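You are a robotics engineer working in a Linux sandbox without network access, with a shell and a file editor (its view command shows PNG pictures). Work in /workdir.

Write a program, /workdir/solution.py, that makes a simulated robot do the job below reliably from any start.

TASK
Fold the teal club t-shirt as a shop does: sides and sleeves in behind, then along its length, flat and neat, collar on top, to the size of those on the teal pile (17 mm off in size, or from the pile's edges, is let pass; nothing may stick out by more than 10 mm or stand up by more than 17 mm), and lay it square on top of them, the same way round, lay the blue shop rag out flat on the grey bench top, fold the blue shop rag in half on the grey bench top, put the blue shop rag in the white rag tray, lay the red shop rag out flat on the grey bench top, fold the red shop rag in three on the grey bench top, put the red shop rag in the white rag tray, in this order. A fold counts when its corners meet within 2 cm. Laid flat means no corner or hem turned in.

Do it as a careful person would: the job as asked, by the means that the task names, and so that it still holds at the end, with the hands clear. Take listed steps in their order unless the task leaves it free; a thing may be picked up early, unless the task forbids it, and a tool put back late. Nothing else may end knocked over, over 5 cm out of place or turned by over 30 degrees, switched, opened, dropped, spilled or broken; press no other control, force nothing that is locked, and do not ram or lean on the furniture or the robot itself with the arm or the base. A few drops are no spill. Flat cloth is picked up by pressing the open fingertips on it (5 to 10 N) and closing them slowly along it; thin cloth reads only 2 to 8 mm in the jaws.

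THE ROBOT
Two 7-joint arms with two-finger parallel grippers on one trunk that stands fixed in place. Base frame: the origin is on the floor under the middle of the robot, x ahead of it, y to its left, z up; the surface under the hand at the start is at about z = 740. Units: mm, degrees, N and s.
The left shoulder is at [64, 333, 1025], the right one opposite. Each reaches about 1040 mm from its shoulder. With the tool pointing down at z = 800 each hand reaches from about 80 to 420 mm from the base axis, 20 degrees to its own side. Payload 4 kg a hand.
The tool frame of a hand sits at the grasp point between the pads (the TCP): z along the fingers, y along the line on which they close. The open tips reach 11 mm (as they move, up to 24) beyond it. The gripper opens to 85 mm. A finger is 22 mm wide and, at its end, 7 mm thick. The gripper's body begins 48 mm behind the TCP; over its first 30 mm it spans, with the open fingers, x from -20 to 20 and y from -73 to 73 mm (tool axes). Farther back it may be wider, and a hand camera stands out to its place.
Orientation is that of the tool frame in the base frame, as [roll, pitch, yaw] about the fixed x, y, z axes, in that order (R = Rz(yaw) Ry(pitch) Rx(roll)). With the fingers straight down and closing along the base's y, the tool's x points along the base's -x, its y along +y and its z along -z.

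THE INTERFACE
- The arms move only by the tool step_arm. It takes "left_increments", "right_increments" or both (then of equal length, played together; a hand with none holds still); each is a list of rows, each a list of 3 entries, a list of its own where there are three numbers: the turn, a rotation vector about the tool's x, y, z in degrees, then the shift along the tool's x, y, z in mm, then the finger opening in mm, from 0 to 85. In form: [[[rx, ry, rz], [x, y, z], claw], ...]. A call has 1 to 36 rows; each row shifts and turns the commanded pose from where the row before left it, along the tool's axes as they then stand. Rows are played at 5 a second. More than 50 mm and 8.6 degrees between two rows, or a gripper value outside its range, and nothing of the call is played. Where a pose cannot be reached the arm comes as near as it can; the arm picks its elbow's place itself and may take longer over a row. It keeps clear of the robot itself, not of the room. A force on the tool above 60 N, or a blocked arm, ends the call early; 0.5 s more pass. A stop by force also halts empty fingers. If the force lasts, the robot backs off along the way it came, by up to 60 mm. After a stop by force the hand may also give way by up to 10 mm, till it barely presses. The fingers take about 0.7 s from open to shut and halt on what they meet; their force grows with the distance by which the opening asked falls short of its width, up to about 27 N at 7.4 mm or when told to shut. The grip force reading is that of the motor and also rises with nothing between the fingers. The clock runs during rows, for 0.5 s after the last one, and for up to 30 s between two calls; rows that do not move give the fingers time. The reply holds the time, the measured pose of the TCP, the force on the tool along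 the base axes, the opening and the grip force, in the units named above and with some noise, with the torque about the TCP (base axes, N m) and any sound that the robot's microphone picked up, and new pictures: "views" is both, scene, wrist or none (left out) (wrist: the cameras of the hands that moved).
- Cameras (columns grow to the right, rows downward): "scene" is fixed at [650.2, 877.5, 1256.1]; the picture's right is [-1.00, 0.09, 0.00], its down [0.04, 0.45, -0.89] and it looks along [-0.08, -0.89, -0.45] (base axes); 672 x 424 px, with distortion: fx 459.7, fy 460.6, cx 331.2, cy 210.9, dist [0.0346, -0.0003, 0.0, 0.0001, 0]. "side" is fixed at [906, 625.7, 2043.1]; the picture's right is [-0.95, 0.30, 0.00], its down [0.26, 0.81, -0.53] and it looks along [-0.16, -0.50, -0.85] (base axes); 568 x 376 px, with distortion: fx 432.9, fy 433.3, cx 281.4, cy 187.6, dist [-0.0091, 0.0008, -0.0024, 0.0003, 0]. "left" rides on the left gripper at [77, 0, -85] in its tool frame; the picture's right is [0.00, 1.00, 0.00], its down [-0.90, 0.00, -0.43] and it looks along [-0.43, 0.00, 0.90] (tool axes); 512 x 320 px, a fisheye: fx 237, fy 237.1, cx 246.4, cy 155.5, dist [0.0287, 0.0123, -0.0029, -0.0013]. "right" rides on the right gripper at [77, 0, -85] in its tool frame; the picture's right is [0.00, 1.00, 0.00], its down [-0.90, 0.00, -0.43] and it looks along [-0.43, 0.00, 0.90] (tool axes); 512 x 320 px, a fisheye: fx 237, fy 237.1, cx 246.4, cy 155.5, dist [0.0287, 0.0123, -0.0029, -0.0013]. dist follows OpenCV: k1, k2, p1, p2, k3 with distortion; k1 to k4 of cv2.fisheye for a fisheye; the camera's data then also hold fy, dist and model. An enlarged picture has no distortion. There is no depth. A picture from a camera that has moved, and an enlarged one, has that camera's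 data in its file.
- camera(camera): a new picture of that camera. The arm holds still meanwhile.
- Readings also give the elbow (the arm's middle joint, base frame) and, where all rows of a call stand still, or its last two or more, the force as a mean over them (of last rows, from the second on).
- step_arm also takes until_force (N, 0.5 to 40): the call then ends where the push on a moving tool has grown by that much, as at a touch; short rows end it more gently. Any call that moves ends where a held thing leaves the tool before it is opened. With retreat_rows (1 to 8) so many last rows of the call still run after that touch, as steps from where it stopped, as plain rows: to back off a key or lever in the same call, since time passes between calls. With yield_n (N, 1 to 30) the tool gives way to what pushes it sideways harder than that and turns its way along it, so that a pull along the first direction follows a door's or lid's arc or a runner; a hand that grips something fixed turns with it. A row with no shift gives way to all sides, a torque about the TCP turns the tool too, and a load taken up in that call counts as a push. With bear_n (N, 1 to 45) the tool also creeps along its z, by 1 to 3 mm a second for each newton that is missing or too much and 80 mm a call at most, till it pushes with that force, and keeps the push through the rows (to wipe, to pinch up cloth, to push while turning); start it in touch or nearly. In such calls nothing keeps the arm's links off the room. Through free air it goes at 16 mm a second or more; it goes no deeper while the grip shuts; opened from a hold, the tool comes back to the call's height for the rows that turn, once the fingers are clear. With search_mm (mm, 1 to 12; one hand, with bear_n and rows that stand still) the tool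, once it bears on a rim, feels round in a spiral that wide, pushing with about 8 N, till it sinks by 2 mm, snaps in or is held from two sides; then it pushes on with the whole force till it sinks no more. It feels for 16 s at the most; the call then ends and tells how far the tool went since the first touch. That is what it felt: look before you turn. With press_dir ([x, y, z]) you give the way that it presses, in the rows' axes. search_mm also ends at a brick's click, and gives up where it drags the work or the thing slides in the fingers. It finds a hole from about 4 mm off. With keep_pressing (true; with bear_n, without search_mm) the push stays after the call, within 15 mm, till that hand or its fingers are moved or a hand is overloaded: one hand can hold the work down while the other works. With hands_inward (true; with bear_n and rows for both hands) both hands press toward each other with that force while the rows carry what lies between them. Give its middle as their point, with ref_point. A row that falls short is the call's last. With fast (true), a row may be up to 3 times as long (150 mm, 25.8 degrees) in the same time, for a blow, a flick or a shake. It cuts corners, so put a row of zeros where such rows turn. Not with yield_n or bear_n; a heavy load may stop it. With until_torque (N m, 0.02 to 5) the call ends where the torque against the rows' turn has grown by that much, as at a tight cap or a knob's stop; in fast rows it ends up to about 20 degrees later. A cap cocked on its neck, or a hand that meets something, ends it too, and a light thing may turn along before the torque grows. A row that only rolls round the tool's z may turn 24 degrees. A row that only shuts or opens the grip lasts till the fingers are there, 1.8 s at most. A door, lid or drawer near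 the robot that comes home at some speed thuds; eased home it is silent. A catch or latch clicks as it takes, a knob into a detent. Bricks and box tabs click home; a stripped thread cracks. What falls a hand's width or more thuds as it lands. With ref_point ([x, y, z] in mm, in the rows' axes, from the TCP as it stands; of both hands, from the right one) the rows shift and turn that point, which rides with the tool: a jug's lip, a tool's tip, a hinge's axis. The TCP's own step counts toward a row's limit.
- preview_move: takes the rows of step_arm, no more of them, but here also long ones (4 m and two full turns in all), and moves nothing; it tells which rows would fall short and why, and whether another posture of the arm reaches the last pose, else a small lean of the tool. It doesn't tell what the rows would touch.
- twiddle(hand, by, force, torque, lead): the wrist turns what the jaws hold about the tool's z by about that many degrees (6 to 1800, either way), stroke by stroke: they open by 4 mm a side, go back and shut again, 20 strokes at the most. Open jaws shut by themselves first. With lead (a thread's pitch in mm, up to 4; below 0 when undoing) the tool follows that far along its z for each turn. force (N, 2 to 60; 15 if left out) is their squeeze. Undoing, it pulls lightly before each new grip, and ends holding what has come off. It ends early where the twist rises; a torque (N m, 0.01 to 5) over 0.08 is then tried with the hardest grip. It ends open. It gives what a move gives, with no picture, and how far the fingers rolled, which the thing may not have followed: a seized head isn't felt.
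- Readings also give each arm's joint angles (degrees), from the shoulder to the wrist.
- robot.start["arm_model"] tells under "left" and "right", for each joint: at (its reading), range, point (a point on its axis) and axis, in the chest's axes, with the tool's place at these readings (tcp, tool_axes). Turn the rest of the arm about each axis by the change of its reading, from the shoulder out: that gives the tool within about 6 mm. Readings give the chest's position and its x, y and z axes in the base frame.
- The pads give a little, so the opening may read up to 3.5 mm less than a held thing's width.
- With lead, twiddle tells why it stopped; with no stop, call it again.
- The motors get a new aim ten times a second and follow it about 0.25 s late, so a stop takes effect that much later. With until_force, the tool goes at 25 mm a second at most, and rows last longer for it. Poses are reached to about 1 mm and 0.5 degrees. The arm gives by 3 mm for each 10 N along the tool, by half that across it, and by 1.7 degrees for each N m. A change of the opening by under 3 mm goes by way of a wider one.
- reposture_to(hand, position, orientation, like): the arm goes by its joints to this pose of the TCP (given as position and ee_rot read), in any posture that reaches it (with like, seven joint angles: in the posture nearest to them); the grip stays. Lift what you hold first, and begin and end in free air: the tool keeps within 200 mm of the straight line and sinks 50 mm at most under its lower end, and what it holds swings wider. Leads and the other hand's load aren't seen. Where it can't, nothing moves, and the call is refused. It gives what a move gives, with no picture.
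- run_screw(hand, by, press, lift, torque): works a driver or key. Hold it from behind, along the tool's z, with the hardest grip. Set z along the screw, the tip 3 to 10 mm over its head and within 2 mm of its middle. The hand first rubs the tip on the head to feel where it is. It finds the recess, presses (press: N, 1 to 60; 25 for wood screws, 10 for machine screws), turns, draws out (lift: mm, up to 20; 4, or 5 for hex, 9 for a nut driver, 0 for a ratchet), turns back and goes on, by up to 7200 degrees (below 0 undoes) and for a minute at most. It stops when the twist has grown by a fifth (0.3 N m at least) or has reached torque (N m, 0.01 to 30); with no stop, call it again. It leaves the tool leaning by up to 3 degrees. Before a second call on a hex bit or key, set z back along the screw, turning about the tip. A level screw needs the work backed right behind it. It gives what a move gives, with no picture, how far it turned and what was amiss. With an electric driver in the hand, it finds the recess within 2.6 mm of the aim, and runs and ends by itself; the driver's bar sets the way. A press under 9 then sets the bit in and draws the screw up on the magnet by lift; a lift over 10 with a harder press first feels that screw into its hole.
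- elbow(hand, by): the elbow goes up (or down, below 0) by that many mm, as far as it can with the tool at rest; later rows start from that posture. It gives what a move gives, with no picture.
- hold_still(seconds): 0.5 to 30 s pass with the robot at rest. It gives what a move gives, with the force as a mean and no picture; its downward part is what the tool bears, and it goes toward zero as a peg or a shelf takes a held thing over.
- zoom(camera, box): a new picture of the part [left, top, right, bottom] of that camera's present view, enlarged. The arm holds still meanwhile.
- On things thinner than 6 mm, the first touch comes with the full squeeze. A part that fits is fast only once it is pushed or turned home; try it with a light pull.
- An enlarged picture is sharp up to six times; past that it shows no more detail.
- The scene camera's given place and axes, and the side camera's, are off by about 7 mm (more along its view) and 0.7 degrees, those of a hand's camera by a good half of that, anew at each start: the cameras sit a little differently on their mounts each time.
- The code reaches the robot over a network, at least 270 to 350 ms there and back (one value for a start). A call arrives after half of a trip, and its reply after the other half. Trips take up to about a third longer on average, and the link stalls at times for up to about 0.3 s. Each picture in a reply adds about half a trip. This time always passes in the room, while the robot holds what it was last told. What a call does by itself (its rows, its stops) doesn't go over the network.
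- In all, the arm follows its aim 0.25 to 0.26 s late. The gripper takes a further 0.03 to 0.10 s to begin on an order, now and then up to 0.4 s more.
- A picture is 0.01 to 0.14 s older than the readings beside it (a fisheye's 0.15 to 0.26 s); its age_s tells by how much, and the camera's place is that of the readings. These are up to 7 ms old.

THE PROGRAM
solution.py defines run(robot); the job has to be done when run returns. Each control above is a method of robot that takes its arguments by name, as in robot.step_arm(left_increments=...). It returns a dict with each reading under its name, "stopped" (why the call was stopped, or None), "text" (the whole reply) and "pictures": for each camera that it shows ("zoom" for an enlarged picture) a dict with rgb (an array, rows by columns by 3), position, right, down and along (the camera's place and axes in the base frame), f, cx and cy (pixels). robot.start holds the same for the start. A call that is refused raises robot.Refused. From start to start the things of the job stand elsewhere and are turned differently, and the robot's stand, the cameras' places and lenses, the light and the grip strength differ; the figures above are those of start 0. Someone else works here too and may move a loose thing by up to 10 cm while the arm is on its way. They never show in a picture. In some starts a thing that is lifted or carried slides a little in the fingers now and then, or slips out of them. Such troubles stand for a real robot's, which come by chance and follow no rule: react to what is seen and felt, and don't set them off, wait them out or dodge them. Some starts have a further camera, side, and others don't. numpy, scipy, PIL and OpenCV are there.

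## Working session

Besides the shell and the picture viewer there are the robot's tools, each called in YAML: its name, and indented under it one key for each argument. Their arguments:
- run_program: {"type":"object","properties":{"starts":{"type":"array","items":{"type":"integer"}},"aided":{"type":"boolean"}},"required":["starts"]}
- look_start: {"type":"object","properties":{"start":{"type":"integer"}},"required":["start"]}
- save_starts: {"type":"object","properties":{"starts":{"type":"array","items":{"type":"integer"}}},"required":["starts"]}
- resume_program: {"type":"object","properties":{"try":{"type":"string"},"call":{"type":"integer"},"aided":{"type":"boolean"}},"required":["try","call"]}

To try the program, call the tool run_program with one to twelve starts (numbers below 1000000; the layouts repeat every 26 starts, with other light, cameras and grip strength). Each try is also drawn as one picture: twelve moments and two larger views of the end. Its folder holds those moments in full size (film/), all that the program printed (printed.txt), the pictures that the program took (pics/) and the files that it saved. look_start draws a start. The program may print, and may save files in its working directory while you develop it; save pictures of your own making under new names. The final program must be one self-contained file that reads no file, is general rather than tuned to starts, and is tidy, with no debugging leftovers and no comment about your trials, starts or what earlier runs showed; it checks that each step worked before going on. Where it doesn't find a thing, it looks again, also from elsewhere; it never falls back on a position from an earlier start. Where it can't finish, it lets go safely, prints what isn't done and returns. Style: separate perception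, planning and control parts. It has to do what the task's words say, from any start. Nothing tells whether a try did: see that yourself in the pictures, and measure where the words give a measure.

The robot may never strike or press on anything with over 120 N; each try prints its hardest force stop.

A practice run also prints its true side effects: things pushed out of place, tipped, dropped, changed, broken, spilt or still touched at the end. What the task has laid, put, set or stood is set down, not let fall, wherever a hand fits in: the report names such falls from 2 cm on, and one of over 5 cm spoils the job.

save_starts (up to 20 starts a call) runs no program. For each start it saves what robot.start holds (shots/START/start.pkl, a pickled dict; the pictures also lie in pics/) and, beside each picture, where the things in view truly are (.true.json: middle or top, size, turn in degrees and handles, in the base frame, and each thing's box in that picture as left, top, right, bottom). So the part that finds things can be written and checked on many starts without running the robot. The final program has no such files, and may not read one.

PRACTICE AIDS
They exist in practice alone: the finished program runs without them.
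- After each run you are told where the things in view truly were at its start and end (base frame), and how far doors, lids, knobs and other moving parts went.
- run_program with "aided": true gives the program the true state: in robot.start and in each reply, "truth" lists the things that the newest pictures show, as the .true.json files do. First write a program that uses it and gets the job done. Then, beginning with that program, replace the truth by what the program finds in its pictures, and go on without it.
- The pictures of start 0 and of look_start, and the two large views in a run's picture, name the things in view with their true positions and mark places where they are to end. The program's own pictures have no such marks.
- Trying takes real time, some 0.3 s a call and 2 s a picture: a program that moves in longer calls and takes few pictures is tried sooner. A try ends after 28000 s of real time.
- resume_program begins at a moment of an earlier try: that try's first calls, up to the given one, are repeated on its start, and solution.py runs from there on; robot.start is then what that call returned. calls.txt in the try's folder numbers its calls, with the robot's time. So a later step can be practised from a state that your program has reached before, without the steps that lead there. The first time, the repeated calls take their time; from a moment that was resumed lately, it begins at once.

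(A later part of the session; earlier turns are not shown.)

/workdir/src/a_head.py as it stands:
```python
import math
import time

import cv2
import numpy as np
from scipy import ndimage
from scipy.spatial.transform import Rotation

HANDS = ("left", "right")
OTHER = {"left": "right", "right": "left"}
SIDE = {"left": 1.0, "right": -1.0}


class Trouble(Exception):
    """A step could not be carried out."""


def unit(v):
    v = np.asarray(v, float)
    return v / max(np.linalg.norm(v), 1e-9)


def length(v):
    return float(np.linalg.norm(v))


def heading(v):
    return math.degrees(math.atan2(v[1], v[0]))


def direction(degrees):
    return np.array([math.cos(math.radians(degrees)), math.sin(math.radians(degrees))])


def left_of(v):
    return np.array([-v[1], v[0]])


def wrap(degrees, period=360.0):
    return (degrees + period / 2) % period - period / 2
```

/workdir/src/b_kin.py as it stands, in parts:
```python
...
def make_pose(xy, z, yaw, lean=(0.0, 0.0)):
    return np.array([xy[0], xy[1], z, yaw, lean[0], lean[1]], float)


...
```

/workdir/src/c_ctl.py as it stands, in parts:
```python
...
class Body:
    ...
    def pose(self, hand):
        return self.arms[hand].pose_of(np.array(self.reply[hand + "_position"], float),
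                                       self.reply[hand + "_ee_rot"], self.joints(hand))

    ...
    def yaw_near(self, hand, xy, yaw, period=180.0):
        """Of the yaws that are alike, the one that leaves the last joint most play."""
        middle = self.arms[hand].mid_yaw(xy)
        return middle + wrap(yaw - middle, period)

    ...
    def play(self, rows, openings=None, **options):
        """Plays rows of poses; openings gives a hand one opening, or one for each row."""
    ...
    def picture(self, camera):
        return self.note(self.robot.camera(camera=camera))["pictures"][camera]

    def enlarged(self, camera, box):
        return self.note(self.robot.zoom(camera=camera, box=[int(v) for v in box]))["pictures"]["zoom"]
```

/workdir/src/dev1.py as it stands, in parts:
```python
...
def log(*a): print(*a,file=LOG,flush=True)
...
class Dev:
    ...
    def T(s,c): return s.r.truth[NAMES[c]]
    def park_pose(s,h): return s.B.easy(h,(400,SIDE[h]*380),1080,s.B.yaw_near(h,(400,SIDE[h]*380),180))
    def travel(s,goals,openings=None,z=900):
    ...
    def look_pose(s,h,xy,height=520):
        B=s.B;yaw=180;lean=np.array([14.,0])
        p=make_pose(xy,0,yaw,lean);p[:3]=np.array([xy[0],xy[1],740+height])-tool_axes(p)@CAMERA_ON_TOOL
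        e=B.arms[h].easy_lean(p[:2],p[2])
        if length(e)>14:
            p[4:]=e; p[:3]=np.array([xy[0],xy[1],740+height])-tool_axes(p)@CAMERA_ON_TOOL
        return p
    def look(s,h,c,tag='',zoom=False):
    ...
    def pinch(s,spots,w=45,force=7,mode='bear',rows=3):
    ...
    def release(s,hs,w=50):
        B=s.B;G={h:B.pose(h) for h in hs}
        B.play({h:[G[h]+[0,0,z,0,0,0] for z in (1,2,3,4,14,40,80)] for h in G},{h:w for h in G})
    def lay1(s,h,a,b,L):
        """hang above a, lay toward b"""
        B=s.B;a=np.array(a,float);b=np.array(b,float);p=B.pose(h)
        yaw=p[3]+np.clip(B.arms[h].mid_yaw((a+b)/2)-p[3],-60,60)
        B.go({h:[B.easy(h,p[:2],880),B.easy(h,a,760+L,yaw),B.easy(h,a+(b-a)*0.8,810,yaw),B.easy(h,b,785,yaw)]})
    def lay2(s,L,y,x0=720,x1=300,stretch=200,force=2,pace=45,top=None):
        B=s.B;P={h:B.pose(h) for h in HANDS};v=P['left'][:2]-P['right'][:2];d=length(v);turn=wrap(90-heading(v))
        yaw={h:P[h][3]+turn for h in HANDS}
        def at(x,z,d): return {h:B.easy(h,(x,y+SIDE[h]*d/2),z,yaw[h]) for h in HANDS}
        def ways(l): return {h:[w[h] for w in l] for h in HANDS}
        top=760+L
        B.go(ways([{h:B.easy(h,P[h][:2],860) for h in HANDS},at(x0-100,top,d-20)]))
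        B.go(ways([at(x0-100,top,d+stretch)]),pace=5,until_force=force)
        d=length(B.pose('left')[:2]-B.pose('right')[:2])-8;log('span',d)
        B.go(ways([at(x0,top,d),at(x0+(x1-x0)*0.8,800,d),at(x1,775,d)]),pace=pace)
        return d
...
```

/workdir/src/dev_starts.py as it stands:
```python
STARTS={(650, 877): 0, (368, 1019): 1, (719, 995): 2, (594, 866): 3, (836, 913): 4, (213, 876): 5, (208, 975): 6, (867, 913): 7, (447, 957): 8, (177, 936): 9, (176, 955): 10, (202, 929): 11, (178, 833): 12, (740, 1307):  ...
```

run_program:
  starts: [0,2,4,5,6,7,9,10]
  aided: true

```text
start 0: the program ran to its end; ended at 123 s after 37 calls; force stops 0; side effects: club tee is still touched; picture: runs/006_start0/film.png
truly, at the start (base frame, mm): teal club t-shirt middle [408.0, 25.0, 772.0], its own corners (two of the hem, then the upper outer ends) [[396.0, 103.0, 741.0], [411.0, 32.0, 741.0], [314.0, -33.0, 741.0], [479.0, 86.0, 741.0]], the middle of its top edge [393.0, -61.0, 745.0], 21% lying open; blue shop rag middle [627.0, 401.0, 756.0], its own corners [[677.0, 325.0, 741.0], [665.0, 438.0, 741.0], [523.0, 416.0, 741.0], [551.0, 303.0, 741.0]], 31% lying open; grey bench top top [610.0, -10.0, 740.0], turned -90.0 degrees; white rag tray top [341.0, -432.0, 744.0], turned -89.0 degrees; red shop rag middle [587.0, -444.0, 761.0], its own corners [[574.0, -444.0, 741.0], [520.0, -406.0, 761.0], [517.0, -448.0, 768.0], [705.0, -503.0, 752.0]], 22% lying open; white rag tray middle [341.0, -432.0, 754.0], turned -89.0 degrees
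truly, at the end (base frame, mm): teal club t-shirt middle [367.0, -95.0, 750.0], its own corners (two of the hem, then the upper outer ends) [[273.0, 155.0, 759.0], [295.0, -138.0, 754.0], [568.0, -162.0, 741.0], [430.0, -107.0, 758.0]], the middle of its top edge [396.0, -207.0, 742.0], 38% lying open; blue shop rag middle [627.0, 401.0, 756.0], its own corners [[677.0, 325.0, 741.0], [665.0, 438.0, 741.0], [523.0, 416.0, 741.0], [551.0, 303.0, 741.0]], 31% lying open; grey bench top top [610.0, -10.0, 740.0], turned -90.0 degrees; white rag tray top [346.0, -452.0, 744.0], turned -91.0 degrees; red shop rag middle [587.0, -444.0, 761.0], its own corners [[574.0, -444.0, 741.0], [520.0, -406.0, 761.0], [517.0, -448.0, 768.0], [705.0, -503.0, 752.0]], 22% lying open; white rag tray middle [346.0, -452.0, 754.0], turned -91.0 degrees
~~~~~~~~^^^^^^^^^^^^^^^^^^^^^^^^^^
  File "solution.py", line 430, in travel
    B.go({h:ways[h][2:]},openings=openings)
    ~~~~^^^^^^^^^^^^^^^^^^^^^^^^^^^^^^^^^^^
  File "solution.py", line 351, in go
    raise Trouble("the arms cannot go this way")
<run_path>.Trouble: the arms cannot go this way

start 2: the program ran to its end; ended at 120 s after 42 calls; force stops 1, the hardest at 60 N; side effects: club tee is still touched; picture: runs/006_start2/film.png
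truly, at the start (base frame, mm): teal club t-shirt middle [433.0, 114.0, 772.0], its own corners (two of the hem, then the upper outer ends) [[422.0, 192.0, 741.0], [436.0, 121.0, 741.0], [338.0, 57.0, 741.0], [505.0, 174.0, 741.0]], the middle of its top edge [417.0, 28.0, 745.0], 20% lying open; blue shop rag middle [627.0, 501.0, 756.0], its own corners [[677.0, 425.0, 741.0], [665.0, 538.0, 741.0], [523.0, 516.0, 741.0], [551.0, 403.0, 741.0]], 31% lying open; grey bench top top [610.0, 90.0, 740.0], turned -90.0 degrees; white rag tray top [324.0, -340.0, 744.0], turned -93.0 degrees; red shop rag middle [587.0, -344.0, 761.0], its own corners [[574.0, -344.0, 741.0], [520.0, -306.0, 761.0], [517.0, -348.0, 768.0], [705.0, -403.0, 752.0]], 22% lying open; white rag tray middle [324.0, -340.0, 754.0], turned -93.0 degrees
truly, at the end (base frame, mm): teal club t-shirt middle [597.0, -182.0, 755.0], its own corners (two of the hem, then the upper outer ends) [[589.0, -200.0, 741.0], [680.0, -241.0, 768.0], [356.0, -234.0, 759.0], [785.0, -167.0, 744.0]], the middle of its top edge [562.0, -266.0, 742.0], 35% lying open; blue shop rag middle [627.0, 501.0, 756.0], its own corners [[677.0, 425.0, 741.0], [665.0, 538.0, 741.0], [523.0, 516.0, 741.0], [551.0, 403.0, 741.0]], 31% lying open; grey bench top top [610.0, 90.0, 740.0], turned -90.0 degrees; white rag tray top [327.0, -351.0, 744.0], turned -95.0 degrees; red shop rag middle [587.0, -344.0, 761.0], its own corners [[574.0, -344.0, 741.0], [520.0, -306.0, 761.0], [517.0, -348.0, 768.0], [706.0, -403.0, 752.0]], 23% lying open; white rag tray middle [327.0, -351.0, 754.0], turned -95.0 degrees
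~~~~~~~~^^^^^^^^^^^^^^^^^^^^^^^^^^
  File "solution.py", line 430, in travel
    B.go({h:ways[h][2:]},openings=openings)
    ~~~~^^^^^^^^^^^^^^^^^^^^^^^^^^^^^^^^^^^
  File "solution.py", line 351, in go
    raise Trouble("the arms cannot go this way")
<run_path>.Trouble: the arms cannot go this way

start 4: the program ran to its end; ended at 78 s after 22 calls; force stops 0; side effects: rag tray is still touched; club tee is still touched; picture: runs/006_start4/film.png
truly, at the start (base frame, mm): teal club t-shirt middle [421.0, 124.0, 772.0], its own corners (two of the hem, then the upper outer ends) [[415.0, 203.0, 741.0], [425.0, 131.0, 741.0], [324.0, 72.0, 741.0], [497.0, 181.0, 741.0]], the middle of its top edge [401.0, 40.0, 745.0], 20% lying open; blue shop rag middle [630.0, 498.0, 758.0], its own corners [[679.0, 425.0, 741.0], [664.0, 538.0, 741.0], [532.0, 528.0, 772.0], [555.0, 397.0, 741.0]], 29% lying open; grey bench top top [610.0, 90.0, 740.0], turned -90.0 degrees; white rag tray top [316.0, -294.0, 744.0], turned -92.0 degrees; red shop rag middle [587.0, -344.0, 761.0], its own corners [[575.0, -344.0, 741.0], [520.0, -306.0, 761.0], [517.0, -348.0, 768.0], [706.0, -402.0, 752.0]], 22% lying open; white rag tray middle [316.0, -294.0, 754.0], turned -92.0 degrees
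truly, at the end (base frame, mm): teal club t-shirt middle [401.0, 124.0, 755.0], its own corners (two of the hem, then the upper outer ends) [[333.0, 364.0, 746.0], [466.0, 155.0, 742.0], [317.0, -136.0, 775.0], [562.0, 260.0, 752.0]], the middle of its top edge [514.0, 9.0, 742.0], 54% lying open; blue shop rag middle [630.0, 498.0, 758.0], its own corners [[679.0, 425.0, 741.0], [664.0, 538.0, 741.0], [532.0, 528.0, 772.0], [555.0, 397.0, 741.0]], 29% lying open; grey bench top top [610.0, 90.0, 740.0], turned -90.0 degrees; white rag tray top [283.0, -293.0, 744.0], turned -89.0 degrees; red shop rag middle [587.0, -344.0, 761.0], its own corners [[575.0, -344.0, 741.0], [520.0, -306.0, 761.0], [517.0, -348.0, 768.0], [706.0, -402.0, 752.0]], 22% lying open; white rag tray middle [283.0, -293.0, 754.0], turned -89.0 degrees; folded club t-shirt middle [418.0, 511.0, 771.0], turned -83.0 degrees; folded club t-shirt middle [430.0, 521.0, 750.0], turned -86.0 degrees
ion.py", line 488, in lay2
    B.go(ways([at(x0,top,d),at(x0+(x1-x0)*0.8,800,d),at(x1,775,d)]),pace=pace)
    ~~~~^^^^^^^^^^^^^^^^^^^^^^^^^^^^^^^^^^^^^^^^^^^^^^^^^^^^^^^^^^^^^^^^^^^^^^
  File "solution.py", line 354, in go
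    raise Trouble("an arm fell short")
<run_path>.Trouble: an arm fell short

start 5: the program ran to its end; ended at 87 s after 31 calls; force stops 0; side effects: none; picture: runs/006_start5/film.png
truly, at the start (base frame, mm): teal club t-shirt middle [407.0, 43.0, 772.0], its own corners (two of the hem, then the upper outer ends) [[400.0, 122.0, 741.0], [411.0, 50.0, 741.0], [310.0, -9.0, 741.0], [483.0, 100.0, 741.0]], the middle of its top edge [387.0, -41.0, 745.0], 21% lying open; blue shop rag middle [629.0, 398.0, 758.0], its own corners [[679.0, 325.0, 741.0], [665.0, 438.0, 741.0], [529.0, 420.0, 758.0], [556.0, 297.0, 741.0]], 29% lying open; grey bench top top [610.0, -10.0, 740.0], turned -90.0 degrees; white rag tray top [321.0, -431.0, 744.0], turned -89.0 degrees; red shop rag middle [587.0, -444.0, 761.0], its own corners [[574.0, -444.0, 741.0], [520.0, -406.0, 761.0], [517.0, -448.0, 768.0], [705.0, -503.0, 752.0]], 22% lying open; white rag tray middle [321.0, -431.0, 754.0], turned -89.0 degrees
truly, at the end (base frame, mm): teal club t-shirt middle [371.0, -21.0, 752.0], its own corners (two of the hem, then the upper outer ends) [[357.0, 222.0, 742.0], [342.0, 187.0, 741.0], [464.0, -146.0, 741.0], [496.0, -98.0, 751.0]], the middle of its top edge [327.0, -215.0, 755.0], 34% lying open; blue shop rag middle [629.0, 398.0, 758.0], its own corners [[679.0, 325.0, 741.0], [665.0, 438.0, 741.0], [529.0, 420.0, 758.0], [556.0, 297.0, 741.0]], 29% lying open; grey bench top top [610.0, -10.0, 740.0], turned -90.0 degrees; white rag tray top [321.0, -431.0, 744.0], turned -89.0 degrees; red shop rag middle [587.0, -444.0, 761.0], its own corners [[574.0, -444.0, 741.0], [520.0, -406.0, 761.0], [517.0, -448.0, 768.0], [705.0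, -503.0, 752.0]], 22% lying open; white rag tray middle [321.0, -431.0, 754.0], turned -89.0 degrees
~~~~~~~~^^^^^^^^^^^^^^^^^^^^^^^^^^
  File "solution.py", line 430, in travel
    B.go({h:ways[h][2:]},openings=openings)
    ~~~~^^^^^^^^^^^^^^^^^^^^^^^^^^^^^^^^^^^
  File "solution.py", line 351, in go
    raise Trouble("the arms cannot go this way")
<run_path>.Trouble: the arms cannot go this way

start 6: the program ran to its end; ended at 163 s after 52 calls; force stops 0; side effects: none; picture: runs/006_start6/film.png
truly, at the start (base frame, mm): teal club t-shirt middle [389.0, 127.0, 772.0], its own corners (two of the hem, then the upper outer ends) [[378.0, 205.0, 741.0], [392.0, 134.0, 741.0], [294.0, 71.0, 741.0], [461.0, 187.0, 741.0]], the middle of its top edge [372.0, 42.0, 745.0], 20% lying open; blue shop rag middle [631.0, 499.0, 758.0], its own corners [[677.0, 426.0, 741.0], [665.0, 538.0, 741.0], [534.0, 522.0, 772.0], [555.0, 398.0, 741.0]], 30% lying open; grey bench top top [610.0, 90.0, 740.0], turned -90.0 degrees; white rag tray top [337.0, -314.0, 744.0], turned -95.0 degrees; red shop rag middle [587.0, -344.0, 761.0], its own corners [[575.0, -344.0, 741.0], [520.0, -306.0, 761.0], [517.0, -348.0, 768.0], [706.0, -402.0, 752.0]], 22% lying open; white rag tray middle [337.0, -314.0, 754.0], turned -95.0 degrees
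truly, at the end (base frame, mm): teal club t-shirt middle [916.0, 358.0, 775.0], its own corners (two of the hem, then the upper outer ends) [[867.0, 367.0, 746.0], [892.0, 331.0, 761.0], [935.0, 294.0, 741.0], [890.0, 385.0, 741.0]], the middle of its top edge [960.0, 327.0, 741.0], 16% lying open; blue shop rag middle [434.0, 83.0, 743.0], its own corners [[501.0, -88.0, 741.0], [351.0, -21.0, 759.0], [342.0, 245.0, 741.0], [608.0, 167.0, 741.0]], 87% lying open; grey bench top top [610.0, 90.0, 740.0], turned -90.0 degrees; white rag tray top [337.0, -314.0, 744.0], turned -95.0 degrees; red shop rag middle [587.0, -344.0, 761.0], its own corners [[575.0, -344.0, 741.0], [520.0, -306.0, 761.0], [517.0, -348.0, 768.0], [706.0, -402.0, 752.0]], 22% lying open; white rag tray middle [337.0, -314.0, 754.0], turned -95.0 degrees

start 7: the program ran to its end; ended at 159 s after 49 calls; force stops 0; side effects: none; picture: runs/006_start7/film.png
truly, at the start (base frame, mm): teal club t-shirt middle [444.0, 90.0, 772.0], its own corners (two of the hem, then the upper outer ends) [[439.0, 169.0, 741.0], [448.0, 97.0, 741.0], [346.0, 40.0, 741.0], [521.0, 146.0, 741.0]], the middle of its top edge [423.0, 6.0, 745.0], 20% lying open; blue shop rag middle [627.0, 451.0, 756.0], its own corners [[677.0, 375.0, 741.0], [665.0, 488.0, 741.0], [523.0, 466.0, 741.0], [551.0, 353.0, 741.0]], 31% lying open; grey bench top top [610.0, 40.0, 740.0], turned -90.0 degrees; white rag tray top [320.0, -361.0, 744.0], turned -90.0 degrees; red shop rag middle [587.0, -394.0, 761.0], its own corners [[574.0, -394.0, 741.0], [520.0, -356.0, 761.0], [517.0, -398.0, 768.0], [705.0, -453.0, 752.0]], 22% lying open; white rag tray middle [320.0, -361.0, 754.0], turned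 -90.0 degrees
truly, at the end (base frame, mm): teal club t-shirt middle [907.0, 322.0, 776.0], its own corners (two of the hem, then the upper outer ends) [[860.0, 327.0, 747.0], [887.0, 278.0, 751.0], [961.0, 263.0, 741.0], [894.0, 319.0, 741.0]], the middle of its top edge [941.0, 304.0, 742.0], 15% lying open; blue shop rag middle [450.0, 48.0, 742.0], its own corners [[319.0, -87.0, 757.0], [583.0, -93.0, 741.0], [589.0, 183.0, 749.0], [332.0, 186.0, 760.0]], 98% lying open; grey bench top top [610.0, 40.0, 740.0], turned -90.0 degrees; white rag tray top [320.0, -361.0, 744.0], turned -90.0 degrees; red shop rag middle [587.0, -394.0, 761.0], its own corners [[574.0, -394.0, 741.0], [520.0, -356.0, 761.0], [517.0, -398.0, 768.0], [705.0, -453.0, 752.0]], 22% lying open; white rag tray middle [320.0, -361.0, 754.0], turned -90.0 degrees

start 9: the program ran to its end; ended at 120 s after 32 calls; force stops 0; side effects: rag red is still touched; picture: runs/006_start9/film.png
truly, at the start (base frame, mm): teal club t-shirt middle [431.0, 111.0, 772.0], its own corners (two of the hem, then the upper outer ends) [[419.0, 189.0, 741.0], [434.0, 118.0, 741.0], [336.0, 54.0, 741.0], [503.0, 172.0, 741.0]], the middle of its top edge [415.0, 26.0, 745.0], 21% lying open; blue shop rag middle [627.0, 501.0, 756.0], its own corners [[677.0, 425.0, 741.0], [665.0, 538.0, 741.0], [523.0, 516.0, 741.0], [551.0, 403.0, 741.0]], 31% lying open; grey bench top top [610.0, 90.0, 740.0], turned -90.0 degrees; white rag tray top [327.0, -319.0, 744.0], turned -90.0 degrees; red shop rag middle [587.0, -344.0, 761.0], its own corners [[575.0, -344.0, 741.0], [520.0, -306.0, 761.0], [517.0, -348.0, 768.0], [706.0, -402.0, 752.0]], 22% lying open; white rag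 tray middle [327.0, -319.0, 754.0], turned -90.0 degrees
truly, at the end (base frame, mm): teal club t-shirt middle [891.0, 361.0, 774.0], its own corners (two of the hem, then the upper outer ends) [[867.0, 400.0, 750.0], [883.0, 366.0, 760.0], [880.0, 328.0, 741.0], [886.0, 420.0, 741.0]], the middle of its top edge [934.0, 351.0, 742.0], 17% lying open; blue shop rag middle [627.0, 501.0, 756.0], its own corners [[677.0, 425.0, 741.0], [665.0, 538.0, 741.0], [523.0, 516.0, 741.0], [551.0, 403.0, 741.0]], 31% lying open; grey bench top top [610.0, 90.0, 740.0], turned -90.0 degrees; white rag tray top [327.0, -319.0, 744.0], turned -90.0 degrees; red shop rag middle [387.0, 124.0, 745.0], its own corners [[377.0, 298.0, 740.0], [468.0, 164.0, 741.0], [325.0, -69.0, 747.0], [497.0, 91.0, 760.0]], 56% lying open; folded club t-shirt middle [390.0, 484.0, 771.0], turned -85.0 degrees; folded club t-shirt middle [402.0, 491.0, 750.0], turned -88.0 degrees; white rag tray middle [327.0, -319.0, 754.0], turned -90.0 degrees
lay2
    B.go(ways([{h:B.easy(h,P[h][:2],860) for h in HANDS},at(x0-100,top,d-20)]))
    ~~~~^^^^^^^^^^^^^^^^^^^^^^^^^^^^^^^^^^^^^^^^^^^^^^^^^^^^^^^^^^^^^^^^^^^^^^^
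  File "solution.py", line 351, in go
    raise Trouble("the arms cannot go this way")
<run_path>.Trouble: the arms cannot go this way

start 10: the program ran to its end; ended at 185 s after 54 calls; force stops 0; side effects: none; picture: runs/006_start10/film.png
truly, at the start (base frame, mm): teal club t-shirt middle [393.0, 90.0, 772.0], its own corners (two of the hem, then the upper outer ends) [[376.0, 167.0, 741.0], [395.0, 97.0, 741.0], [303.0, 26.0, 741.0], [460.0, 155.0, 741.0]], the middle of its top edge [383.0, 3.0, 745.0], 20% lying open; blue shop rag middle [630.0, 498.0, 758.0], its own corners [[679.0, 426.0, 741.0], [665.0, 538.0, 741.0], [534.0, 519.0, 772.0], [557.0, 398.0, 741.0]], 29% lying open; grey bench top top [610.0, 90.0, 740.0], turned -90.0 degrees; white rag tray top [331.0, -306.0, 744.0], turned -84.0 degrees; red shop rag middle [587.0, -344.0, 761.0], its own corners [[575.0, -344.0, 741.0], [520.0, -306.0, 761.0], [517.0, -348.0, 768.0], [706.0, -402.0, 752.0]], 22% lying open; white rag tray middle [331.0, -306.0, 754.0], turned -84.0 degrees
truly, at the end (base frame, mm): teal club t-shirt middle [898.0, 366.0, 774.0], its own corners (two of the hem, then the upper outer ends) [[857.0, 419.0, 742.0], [879.0, 364.0, 756.0], [903.0, 329.0, 741.0], [896.0, 409.0, 741.0]], the middle of its top edge [948.0, 317.0, 742.0], 17% lying open; blue shop rag middle [630.0, 498.0, 758.0], its own corners [[679.0, 426.0, 741.0], [665.0, 538.0, 741.0], [534.0, 519.0, 772.0], [557.0, 398.0, 741.0]], 29% lying open; grey bench top top [610.0, 90.0, 740.0], turned -90.0 degrees; white rag tray top [331.0, -306.0, 744.0], turned -84.0 degrees; red shop rag middle [455.0, 76.0, 742.0], its own corners [[562.0, -74.0, 742.0], [606.0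, 192.0, 748.0], [335.0, 224.0, 743.0], [323.0, -38.0, 742.0]], 96% lying open; white rag tray middle [331.0, -306.0, 754.0], turned -84.0 degrees
```

```bash
cd /workdir; for s in 0 2 4 5 6 7 9 10; do echo -n "$s: "; grep -oE "real [0-9.]+" runs/006_start$s/log.txt | awk '{s+=$2} END {print s}'; done; grep -vE "^  File|^    |Traceback" runs/006_start0/log.txt | cut -c1-200 | head -48; cat > tools/grid.py <<'E'
import sys,glob,cv2,numpy as np
# grid.py run scale pattern starts...
run,sc,pat=sys.argv[1],float(sys.argv[2]),sys.argv[3]
rows=[]
for s in sys.argv[4:]:
    ims=[]
    for f in sorted(glob.glob(f'runs/{run}_start{s}/{pat}')):
        im=cv2.resize(cv2.imread(f),None,fx=sc,fy=sc,interpolation=cv2.INTER_AREA);cv2.putText(im,s+':'+f.split('/')[-1][:-4],(4,14),0,0.5,(0,255,255),1);ims.append(im)
    if ims:
        H=max(i.shape[0] for i in ims)
        rows.append(np.hstack([np.pad(i,((0,H-i.shape[0]),(0,2),(0,0))) for i in ims]))
W=max(r.shape[1] for r in rows)
cv2.imwrite('out/m.png',np.vstack([np.pad(r,((0,2),(0,W-r.shape[1]),(0,0))) for r in rows]))
E
python3 tools/grid.py 006 0.45 'o*.png' 0 2 4 5
```

```text
0: 430.8
2: 399.2
4: 281.3
5: 329.9
6: 277.6
7: 334
9: 246.3
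10: 366.4
  #1 step_arm 25  real 2.8 t 5.8 l [399.7, 379.6, 1079.3] F[-0.6, -0.2, -0.1] w85.3 g0.2 r [399.4, -379.8, 1080.9] F[0.6, -0.8, -0.5] w85.2 g0.0
  #2 step_arm 12  real 3.3 t 9.4 l [407.1, 24.8, 814.1] F[0.1, 0.1, 1.4] w50.5 g0.1
  #3 step_arm 1  real 11.3 t 11.9 l [407.1, 25.2, 815.0] F[0.9, 0.8, 0.7] w5.0 g26.9
  #4 step_arm 22  real 28.8 t 17.4 l [519.8, 171.1, 786.0] F[0.5, -0.3, 0.7] w4.9 g26.5
  #5 step_arm 8  real 13.2 t 19.9 r [465.5, -119.3, 1088.2] F[-0.4, -0.4, 0.7] w85.2 g0.2
  #6 camera {'camera': 'right'}  real 2.7 t None taken
T first [[458.0, 109.0, 742.0], [409.0, 35.0, 742.0], [603.0, -86.0, 748.0], [571.0, 23.0, 741.0]] [572.0, -33.0, 744.0] 0.28 793.0
  #7 step_arm 7  real 10.5 t 22.9 l [520.8, 170.2, 864.4] F[-1.1, 0.0, 0.1] w50.6 g0.2
  #8 step_arm 9  real 1.9 t 25.6 l [400.7, 379.0, 1080.0] F[0.9, -0.1, 0.7] w50.6 g0.1
  #9 step_arm 15  real 3.5 t 29.8 r [601.2, -70.3, 775.6] F[-0.2, 0.3, 0.4] w45.2 g0.1
  #10 step_arm 7 {'bear_n': 7} real 47.0 t 38.5 r [601.2, -69.4, 766.2] F[-2.1, -0.2, 7.7] w5.4 g3.0
  #11 step_arm 34  real 41.2 t 46.3 r [518.4, -261.9, 780.6] F[0.1, -0.4, -1.0] w3.3 g26.5
  #12 step_arm 8  real 14.6 t 49.5 l [465.5, 120.2, 1088.8] F[0.0, 0.5, 0.4] w50.6 g0.1
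  #13 camera {'camera': 'left'}  real 2.5 t None taken
T second [[533.0, 185.0, 742.0], [600.0, 11.0, 748.0], [503.0, -271.0, 763.0], [646.0, 103.0, 741.0]] [487.0, -45.0, 742.0] 0.39 785.0
  #14 zoom {'camera': 'left', 'box': [199, 17, 438, 146]}  real 3.5 t None 1.55 times; it has an f, cx and cy of its own
  #15 step_arm 15  real 22.2 t 55.6 l [546.8, 171.1, 777.2] F[-0.2, 0.3, 0.0] w45.3 g0.1
  #16 step_arm 7 {'bear_n': 7} real 41.2 t 64.1 l [546.7, 170.6, 766.5] F[-0.5, -0.2, 7.0] w5.5 g5.8
  #17 step_arm 9  real 13.0 t 66.7 l [599.5, 207.1, 1086.4] F[0.6, -0.3, -1.4] w5.5 g5.5 r [599.7, -207.2, 1091.8] F[0.4, 0.3, -0.1] w3.3 g27.0
  #18 step_arm 22 {'until_force': 2} real 11.6 t 69.8 l [600.9, 253.6, 1087.5] F[0.3, -2.8, 0.4] w5.5 g5.2 r [601.5, -252.5, 1089.4] F[0.2, 2.2, 0.4] w3.3 g26.4 stopped in row 11 (left hand): the forc
span 498.10035566081166
  #19 step_arm 15  real 16.4 t 73.7 l [330.6, 252.0, 775.3] F[0.5, -2.2, 1.0] w5.5 g5.4 r [329.7, -251.9, 776.2] F[0.6, 1.9, 0.1] w3.3 g26.6
  #20 camera {'camera': 'scene'}  real 2.1 t None taken
  #21 step_arm 7  real 8.1 t 77.2 l [330.1, 250.7, 853.5] F[-0.4, 0.3, -0.1] w50.4 g0.0 r [330.0, -251.5, 855.6] F[-0.3, 0.7, -0.3] w49.6 g0.0
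  #22 step_arm 14  real 2.0 t 81.0 l [446.5, -0.2, 1159.1] F[-0.2, -0.4, -0.5] w50.4 g0.1 r [399.0, -380.8, 1080.3] F[-0.5, 0.3, -0.3] w49.6 g0.1
  #23 camera {'camera': 'left'}  real 1.1 t None taken
T two0 [[323.0, 253.0, 744.0], [489.0, 23.0, 741.0], [303.0, -263.0, 743.0], [604.0, 114.0, 751.0]] [525.0, -126.0, 746.0] 0.69 761.0
  #24 zoom {'camera': 'left', 'box': [132, 51, 363, 208]}  real 0.8 t None 1.92 times; it has an f, cx and cy of its own
pair (0, 1) [array([328.2, 240. ]), array([477.3,  15.4])]
  #25 step_arm 19  real 4.3 t 87.3 l [327.6, 239.9, 774.8] F[0.0, 0.0, 0.1] w45.7 g0.0 r [475.5, 14.2, 773.5] F[-0.4, 0.1, 0.1] w44.8 g0.0
  #26 step_arm 7 {'bear_n': 7} real 39.9 t 95.5 l [327.0, 239.1, 766.6] F[-1.0, 0.3, 7.6] w4.0 g26.5 r [475.8, 15.2, 767.7] F[-1.2, 0.0, 6.5] w6.7 g7.5
  #27 step_arm 15  real 16.9 t 99.6 l [680.8, 123.7, 1196.5] F[0.0, -0.2, -0.8] w3.8 g26.7 r [681.0, -124.7, 1194.8] F[-0.2, 0.2, -0.2] w6.2 g7.1
  #28 step_arm 23 {'until_force': 2} real 7.5 t 101.8 l [679.2, 146.7, 1196.4] F[0.2, -0.6, -1.0] w3.8 g26.6 r [679.3, -148.8, 1196.4] F[0.1, 0.5, -0.3] w6.2 g6.7 stopped in row 7 (left hand): the for
span 287.5000169204733
  #29 step_arm 19  real 19.3 t 106.5 l [288.2, 146.6, 778.8] F[0.4, -1.8, -0.5] w3.8 g26.7 r [288.0, -144.7, 777.4] F[0.4, 2.1, 1.6] w6.7 g7.5
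  #30 camera {'camera': 'scene'}  real 2.1 t None taken
  #31 step_arm 7  real 10.0 t 109.2 l [289.1, 147.1, 858.5] F[-0.1, -0.2, -0.1] w49.9 g0.1 r [289.2, -146.3, 857.2] F[0.1, 0.3, 0.9] w50.0 g0.1
  #32 step_arm 14  real 3.3 t 112.9 l [446.4, -1.0, 1158.2] F[-0.1, 1.1, -0.8] w49.9 g0.1 r [399.8, -379.5, 1079.1] F[0.1, -0.7, -0.9] w50.0 g0.1
  #33 camera {'camera': 'left'}  real 1.2 t None taken
T two1 [[273.0, 155.0, 759.0], [295.0, -138.0, 754.0], [568.0, -162.0, 741.0], [430.0, -105.0, 759.0]] [396.0, -207.0, 742.0] 0.38 778.0
  #34 zoom {'camera': 'left', 'box': [199, 66, 360, 219]}  real 0.9 t None 2.87 times; it has an f, cx and cy of its own
pair (2, 3) [array([ 416. , -105.4]), array([ 554.5, -158.2])]
  #35 step_arm 11  real 3.1 t 117.9 l [416.8, -108.1, 776.5] F[-0.6, -0.4, 0.0] w45.0 g0.0
  #36 step_arm 1  real 4.4 t 119.0 r [399.7, -379.1, 1078.9] F[-0.3, 0.5, -0.2] w50.0 g0.2
  #37 reposture_to 0  real 12.6 t 122.5 r [554.8, -158.2, 859.7] F[-0.6, -0.6, -0.2] w50.0 g0.0
<run_path>.Trouble: the arms cannot go this way
```

View /workdir/out/m.png

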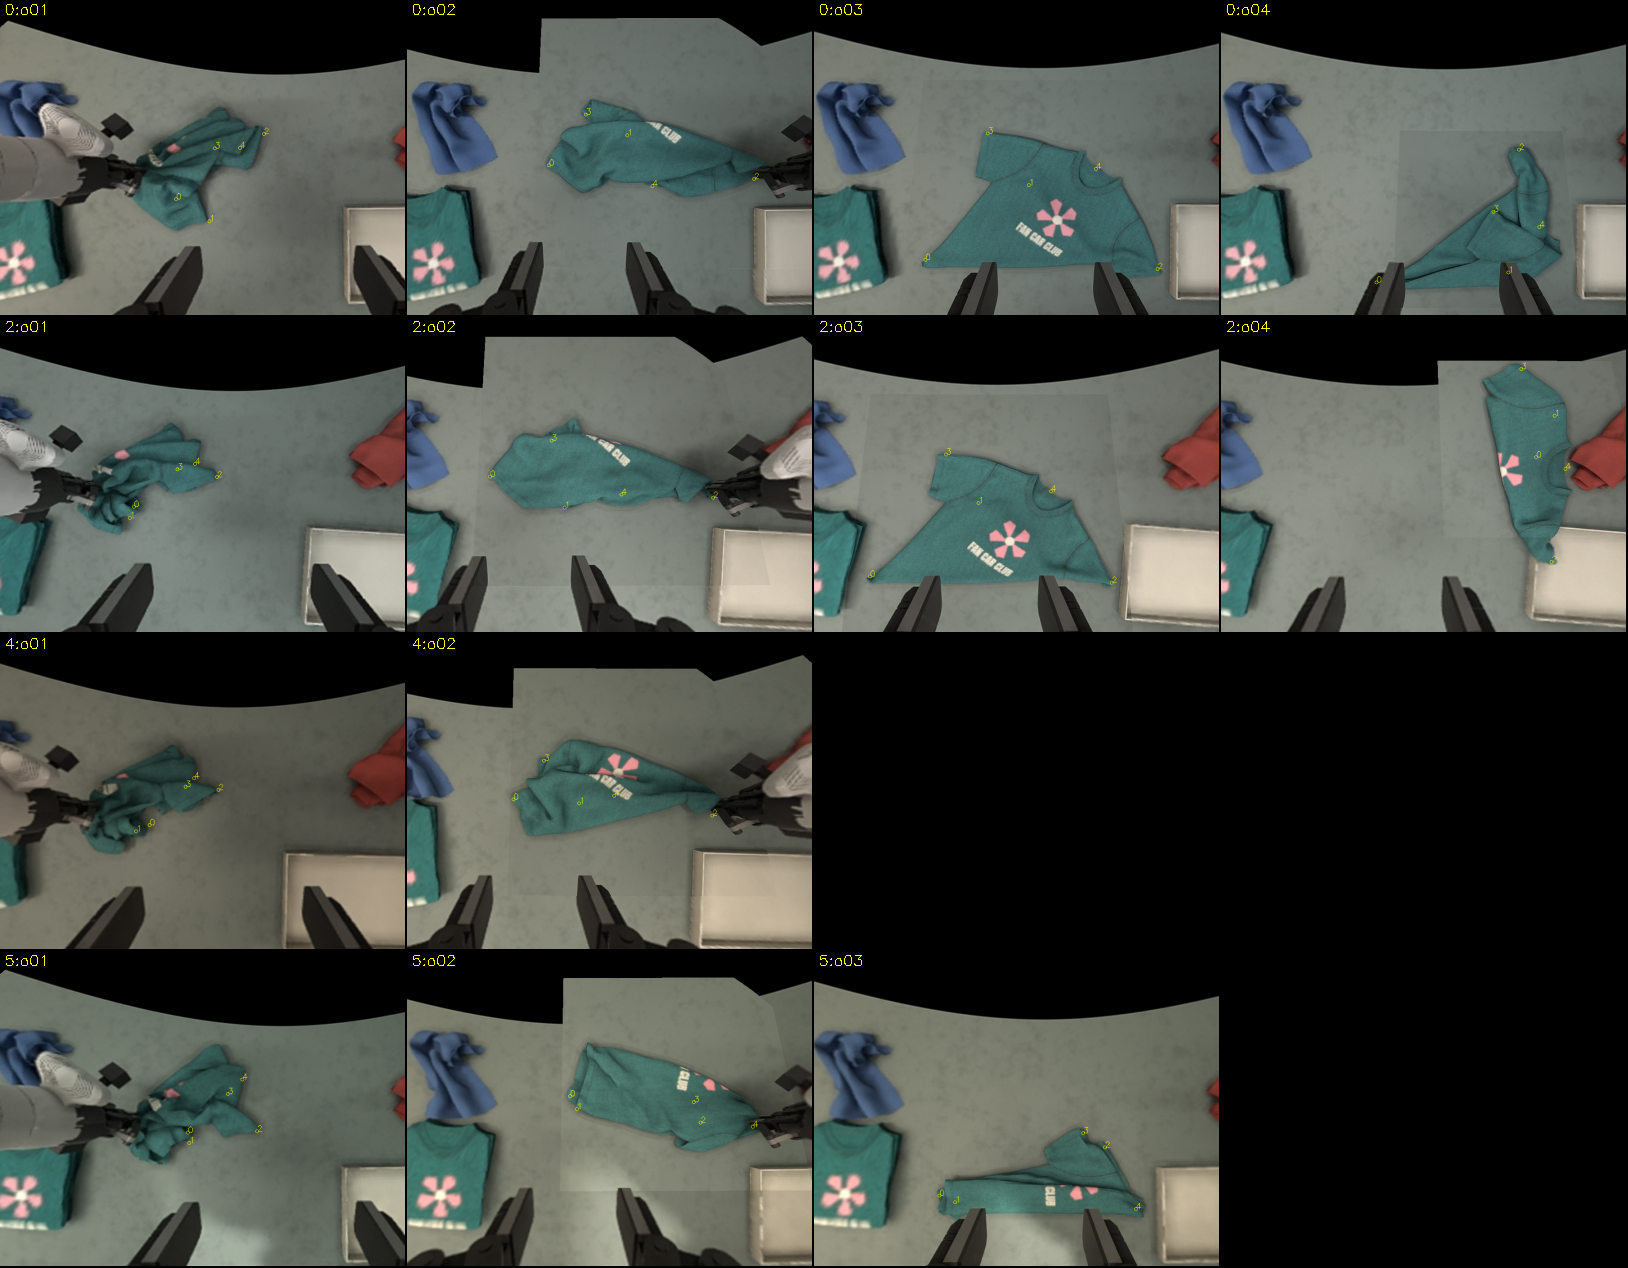

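```bash
cd /workdir; python3 tools/grid.py 006 0.42 'o*.png' 6 7 9 10; grep -E "^T|pair|span|bear_n" runs/006_start7/log.txt | cut -c1-170; ls runs/006_start0/pics | grep zoom; cat runs/006_start0/pics/*zoom.json | head -c 400; python3 -c "
import cv2,glob
for f in glob.glob('runs/006_start0/pics/*zoom.png'): print(f,cv2.imread(f).shape)"
```

```text
  #8 step_arm 14 {'bear_n': 7} real 25.9 t 37.1 l [630.5, 451.9, 766.8] F[1.2, -0.4, 5.6] w4.2 g8.9
T first [[496.0, 52.0, 769.0], [572.0, 6.0, 742.0], [480.0, 75.0, 753.0], [455.0, 139.0, 741.0]] None 0.28 797.0
  #15 step_arm 14 {'bear_n': 7} real 7.9 t 61.8 r [541.5, 22.9, 765.6] F[-0.5, 0.4, 7.6] w2.6 g38.2
T second [[598.0, 34.0, 741.0], [521.0, -225.0, 743.0], [617.0, -25.0, 746.0], [531.0, 50.0, 741.0]] None 0.41 776.0
  #21 step_arm 14 {'bear_n': 7} real 24.6 t 86.1 l [485.5, 36.3, 766.9] F[-1.7, 0.9, 6.7] w6.8 g16.7
span 277.70085754159015
T two0 [[426.0, 153.0, 746.0], [352.0, -95.0, 741.0], [518.0, 39.0, 745.0], [359.0, 219.0, 743.0]] None 0.5 770.0
pair (2, 3) [array([361.5, 205.2]), array([504.2,  41.4])]
  #31 step_arm 14 {'bear_n': 7} real 9.3 t 112.7 l [364.8, 204.5, 767.0] F[0.7, 0.2, 7.1] w1.8 g38.9 r [504.5, 42.9, 765.7] F[-1.2, -0.4, 7.6] w2.1 g38.6
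span 229.60134679752974
T two1 [[604.0, 186.0, 741.0], [584.0, -88.0, 741.0], [314.0, -63.0, 744.0], [331.0, 196.0, 741.0]] None 0.97 753.0
pair (3, 0) [array([340.4, 185.6]), array([593.8, 176.5])]
  #41 step_arm 14 {'bear_n': 7} real 8.5 t 141.5 l [342.7, 183.8, 765.3] F[0.0, -1.6, 8.0] w2.0 g39.2 r [589.5, 178.9, 766.8] F[0.3, -0.9, 7.2] w2.4 g38.7
span 256.6042516665218
T end [[319.0, -87.0, 757.0], [583.0, -93.0, 741.0], [589.0, 183.0, 749.0], [332.0, 186.0, 760.0]] None 0.98 760.0
021_zoom.json
021_zoom.png
035_zoom.json
035_zoom.png
049_zoom.json
049_zoom.png
{"position": [518.0, 121.6, 1190.1], "right": [-0.0012, -1.0, 0.0069], "down": [-0.9806, 0.0025, 0.1964], "along": [-0.1964, -0.0065, -0.9805], "f": 366.7, "cx": 82.9, "cy": 418.1, "age_s": 0.161}{"position": [499.1, 0.5, 1260.3], "right": [-0.0005, -1.0, -0.0008], "down": [-0.9803, 0.0003, 0.1978], "along": [-0.1978, 0.001, -0.9802], "f": 455.6, "cx": 252.9, "cy": 316.4, "age_s": 0.178}{"positionruns/006_start0/pics/021_zoom.png (512, 512, 3)
runs/006_start0/pics/035_zoom.png (512, 512, 3)
runs/006_start0/pics/049_zoom.png (512, 512, 3)
```

View /workdir/out/m.png

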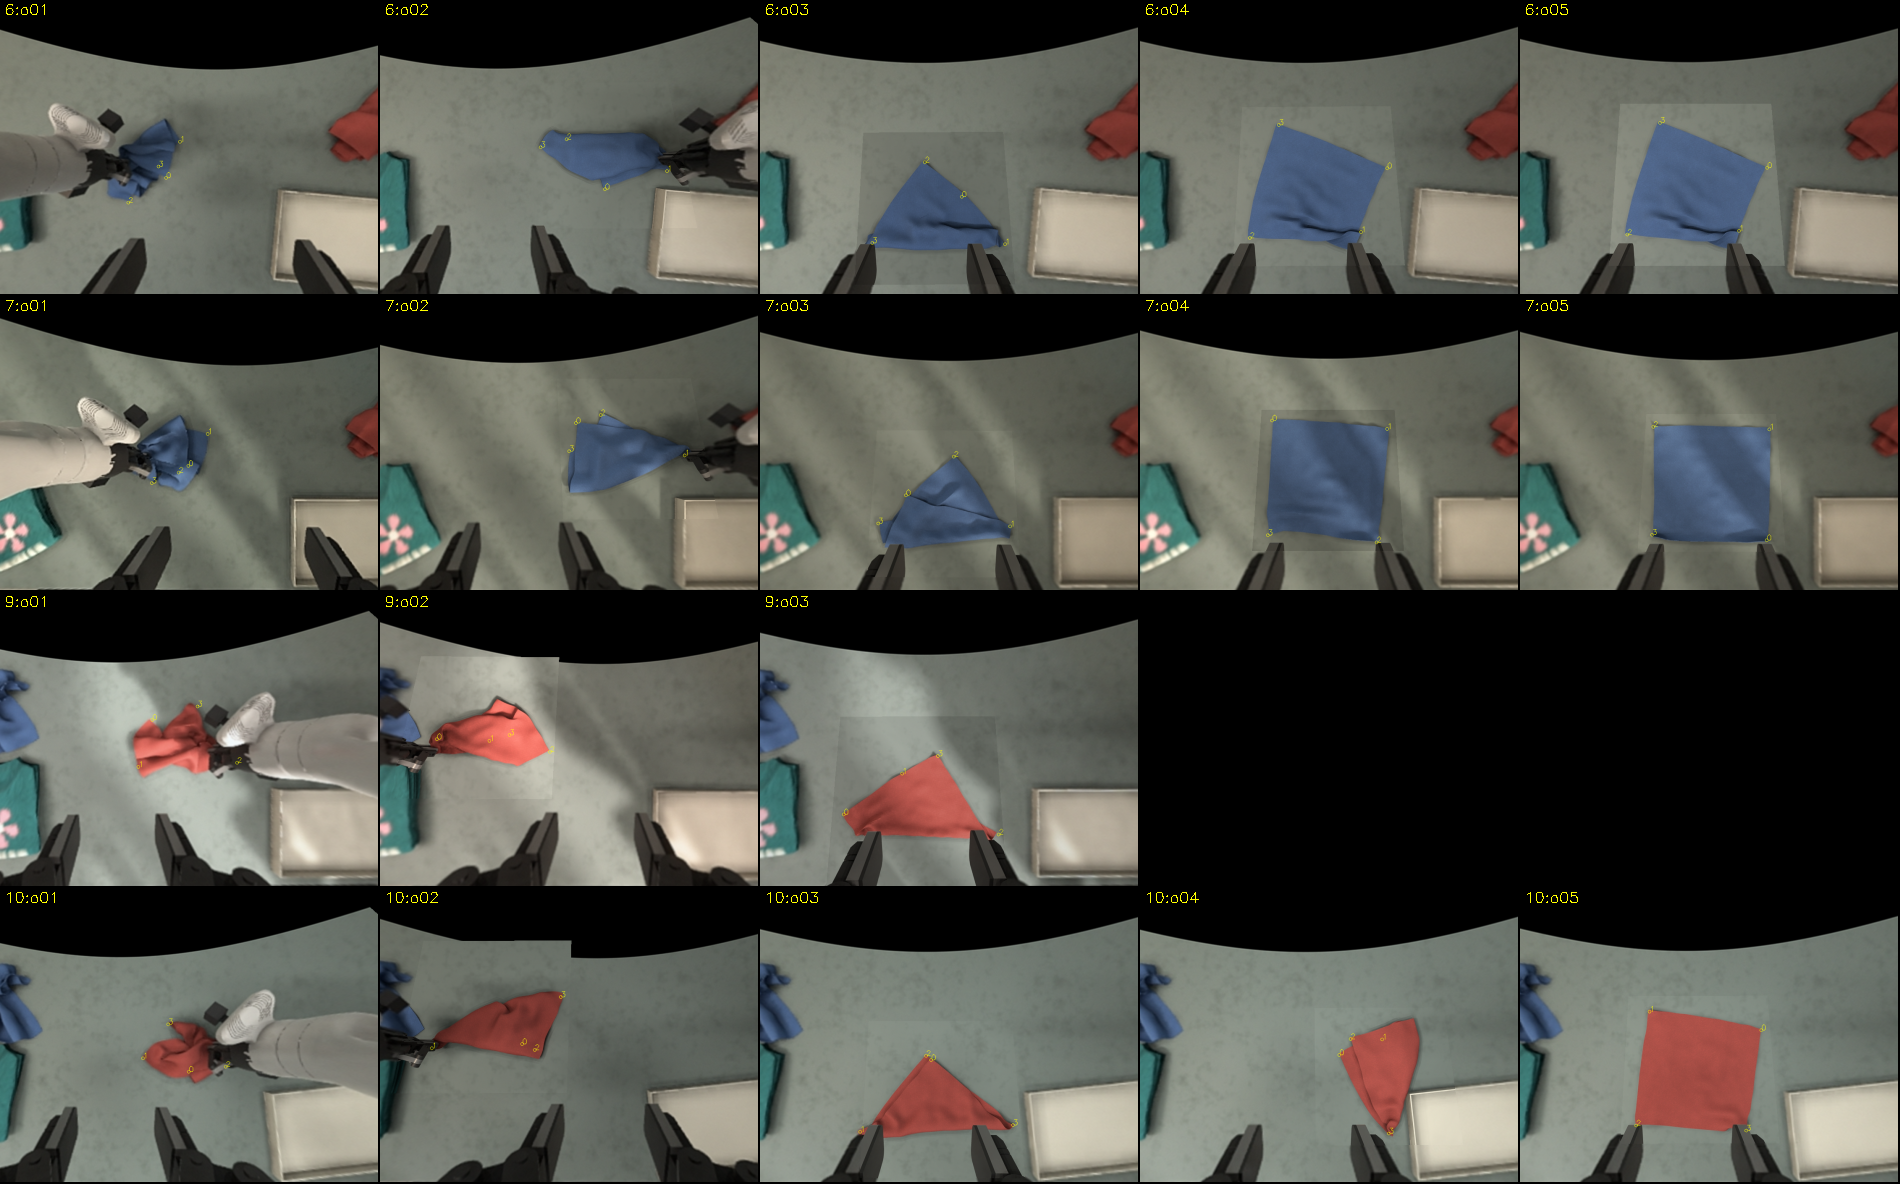

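```bash
cd /workdir; cat > exp/e5.py <<'E'
def main(robot):
    D=Dev(robot);B=D.B;off=D.off
    V={0:0,2:1,3:0,5:1,7:0,12:1}[D.start]
    D.travel({h:D.park_pose(h) for h in HANDS},z=1000)
    D.travel({'left':D.look_pose('left',(420,430+off),380)})
    B.picture('left');log(B.reply['truth']);B.enlarged('left',[146,20,346,220])
    p=D.T('teal')['centre'];yaw=B.yaw_near('left',p,180)
    C=np.array(D.T('teal')['own_corners'])[:,:2]
    h,o,sg='left','right',1;mode,rows='jig',6
    D.travel({h:make_pose(p,815,yaw)},{h:50});B.play({h:[B.pose(h)]},{h:0})
    c='teal';L1,L2=330,560
    def tip(P,far): 
        d=np.linalg.norm(P-far,axis=1);return P[d>d.max()-25].mean(0)
    def true_tip(P,far):
        C=np.array(D.T(c)['own_corners'])[:,:2];k=np.argmax(np.linalg.norm(C-far,axis=1));return C[k]+unit(P.mean(0)-C[k])*14
    a=np.array([560,off-sg*220]);b=a+[-40,sg*(L1+60)]
    D.lay1(h,a,b,L1)
    D.travel({o:D.look_pose(o,(520,off-sg*120),450)})
    P=D.look(o,c,'first');t=true_tip(P,b)
    D.release([h]);D.travel({h:D.park_pose(h)})
    D.pinch({o:(t,0)},mode=mode,rows=rows)
    a=np.array([560,off+sg*260]);b=a+[-20,-sg*520]
    D.lay1(o,a,b,L2)
    D.travel({h:D.look_pose(h,(520,off+sg*120),450)})
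    P=D.look(h,c,'second');t=true_tip(P,b)
    D.pinch({h:(t,0)},mode=mode,rows=rows)
    D.lay2(330,off+40,x0=700,x1=380)
    for k in range(2):
        D.release(HANDS)
        D.travel({'right':D.park_pose('right'),'left':D.look_pose('left',(500,off),580)})
        P=D.look('left',c,'two%d'%k,zoom=True)
        C=np.array(D.T(c)['own_corners'])[:,:2];cen=P.mean(0)
        pair=(2,3) if k==0 else (0,1)
        pts=sorted([C[i]+unit(cen-C[i])*16 for i in pair],key=lambda p:-p[1]);log('pair',pair,pts)
        closing=heading(pts[0]-pts[1])+90
        D.pinch({'left':(pts[0],closing),'right':(pts[1],closing)},mode=mode,rows=rows)
        if k==0: D.lay2(400,off+40,x0=760,x1=330)
        elif V: D.lay2(440,off+40,x0=780,x1=300)
        else: D.lay2(440,off+40,x0=300,x1=770)
    D.release(HANDS)
    D.travel({'right':D.park_pose('right'),'left':D.look_pose('left',(500,off+40),580)})
    D.look('left',c,'end',zoom=True)
E
python3 - <<'E'
s=open('/workdir/src/dev1.py').read()
s=s.replace("at(x0-100,top,d-20)","at(520,top,d-20)").replace("at(x0-100,top,d+stretch)","at(520,top,d+stretch)")
s=s.replace("lean=np.array([14.,0])","lean=np.array([10.,0])")
open('/workdir/src/dev1.py','w').write(s)
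E
cat src/a_head.py src/b_kin.py src/c_ctl.py src/see0.py src/dev_starts.py src/dev1.py exp/e5.py > solution.py; python3 -c "import solution"; rm -f log.txt
```

```text
(no output)
```

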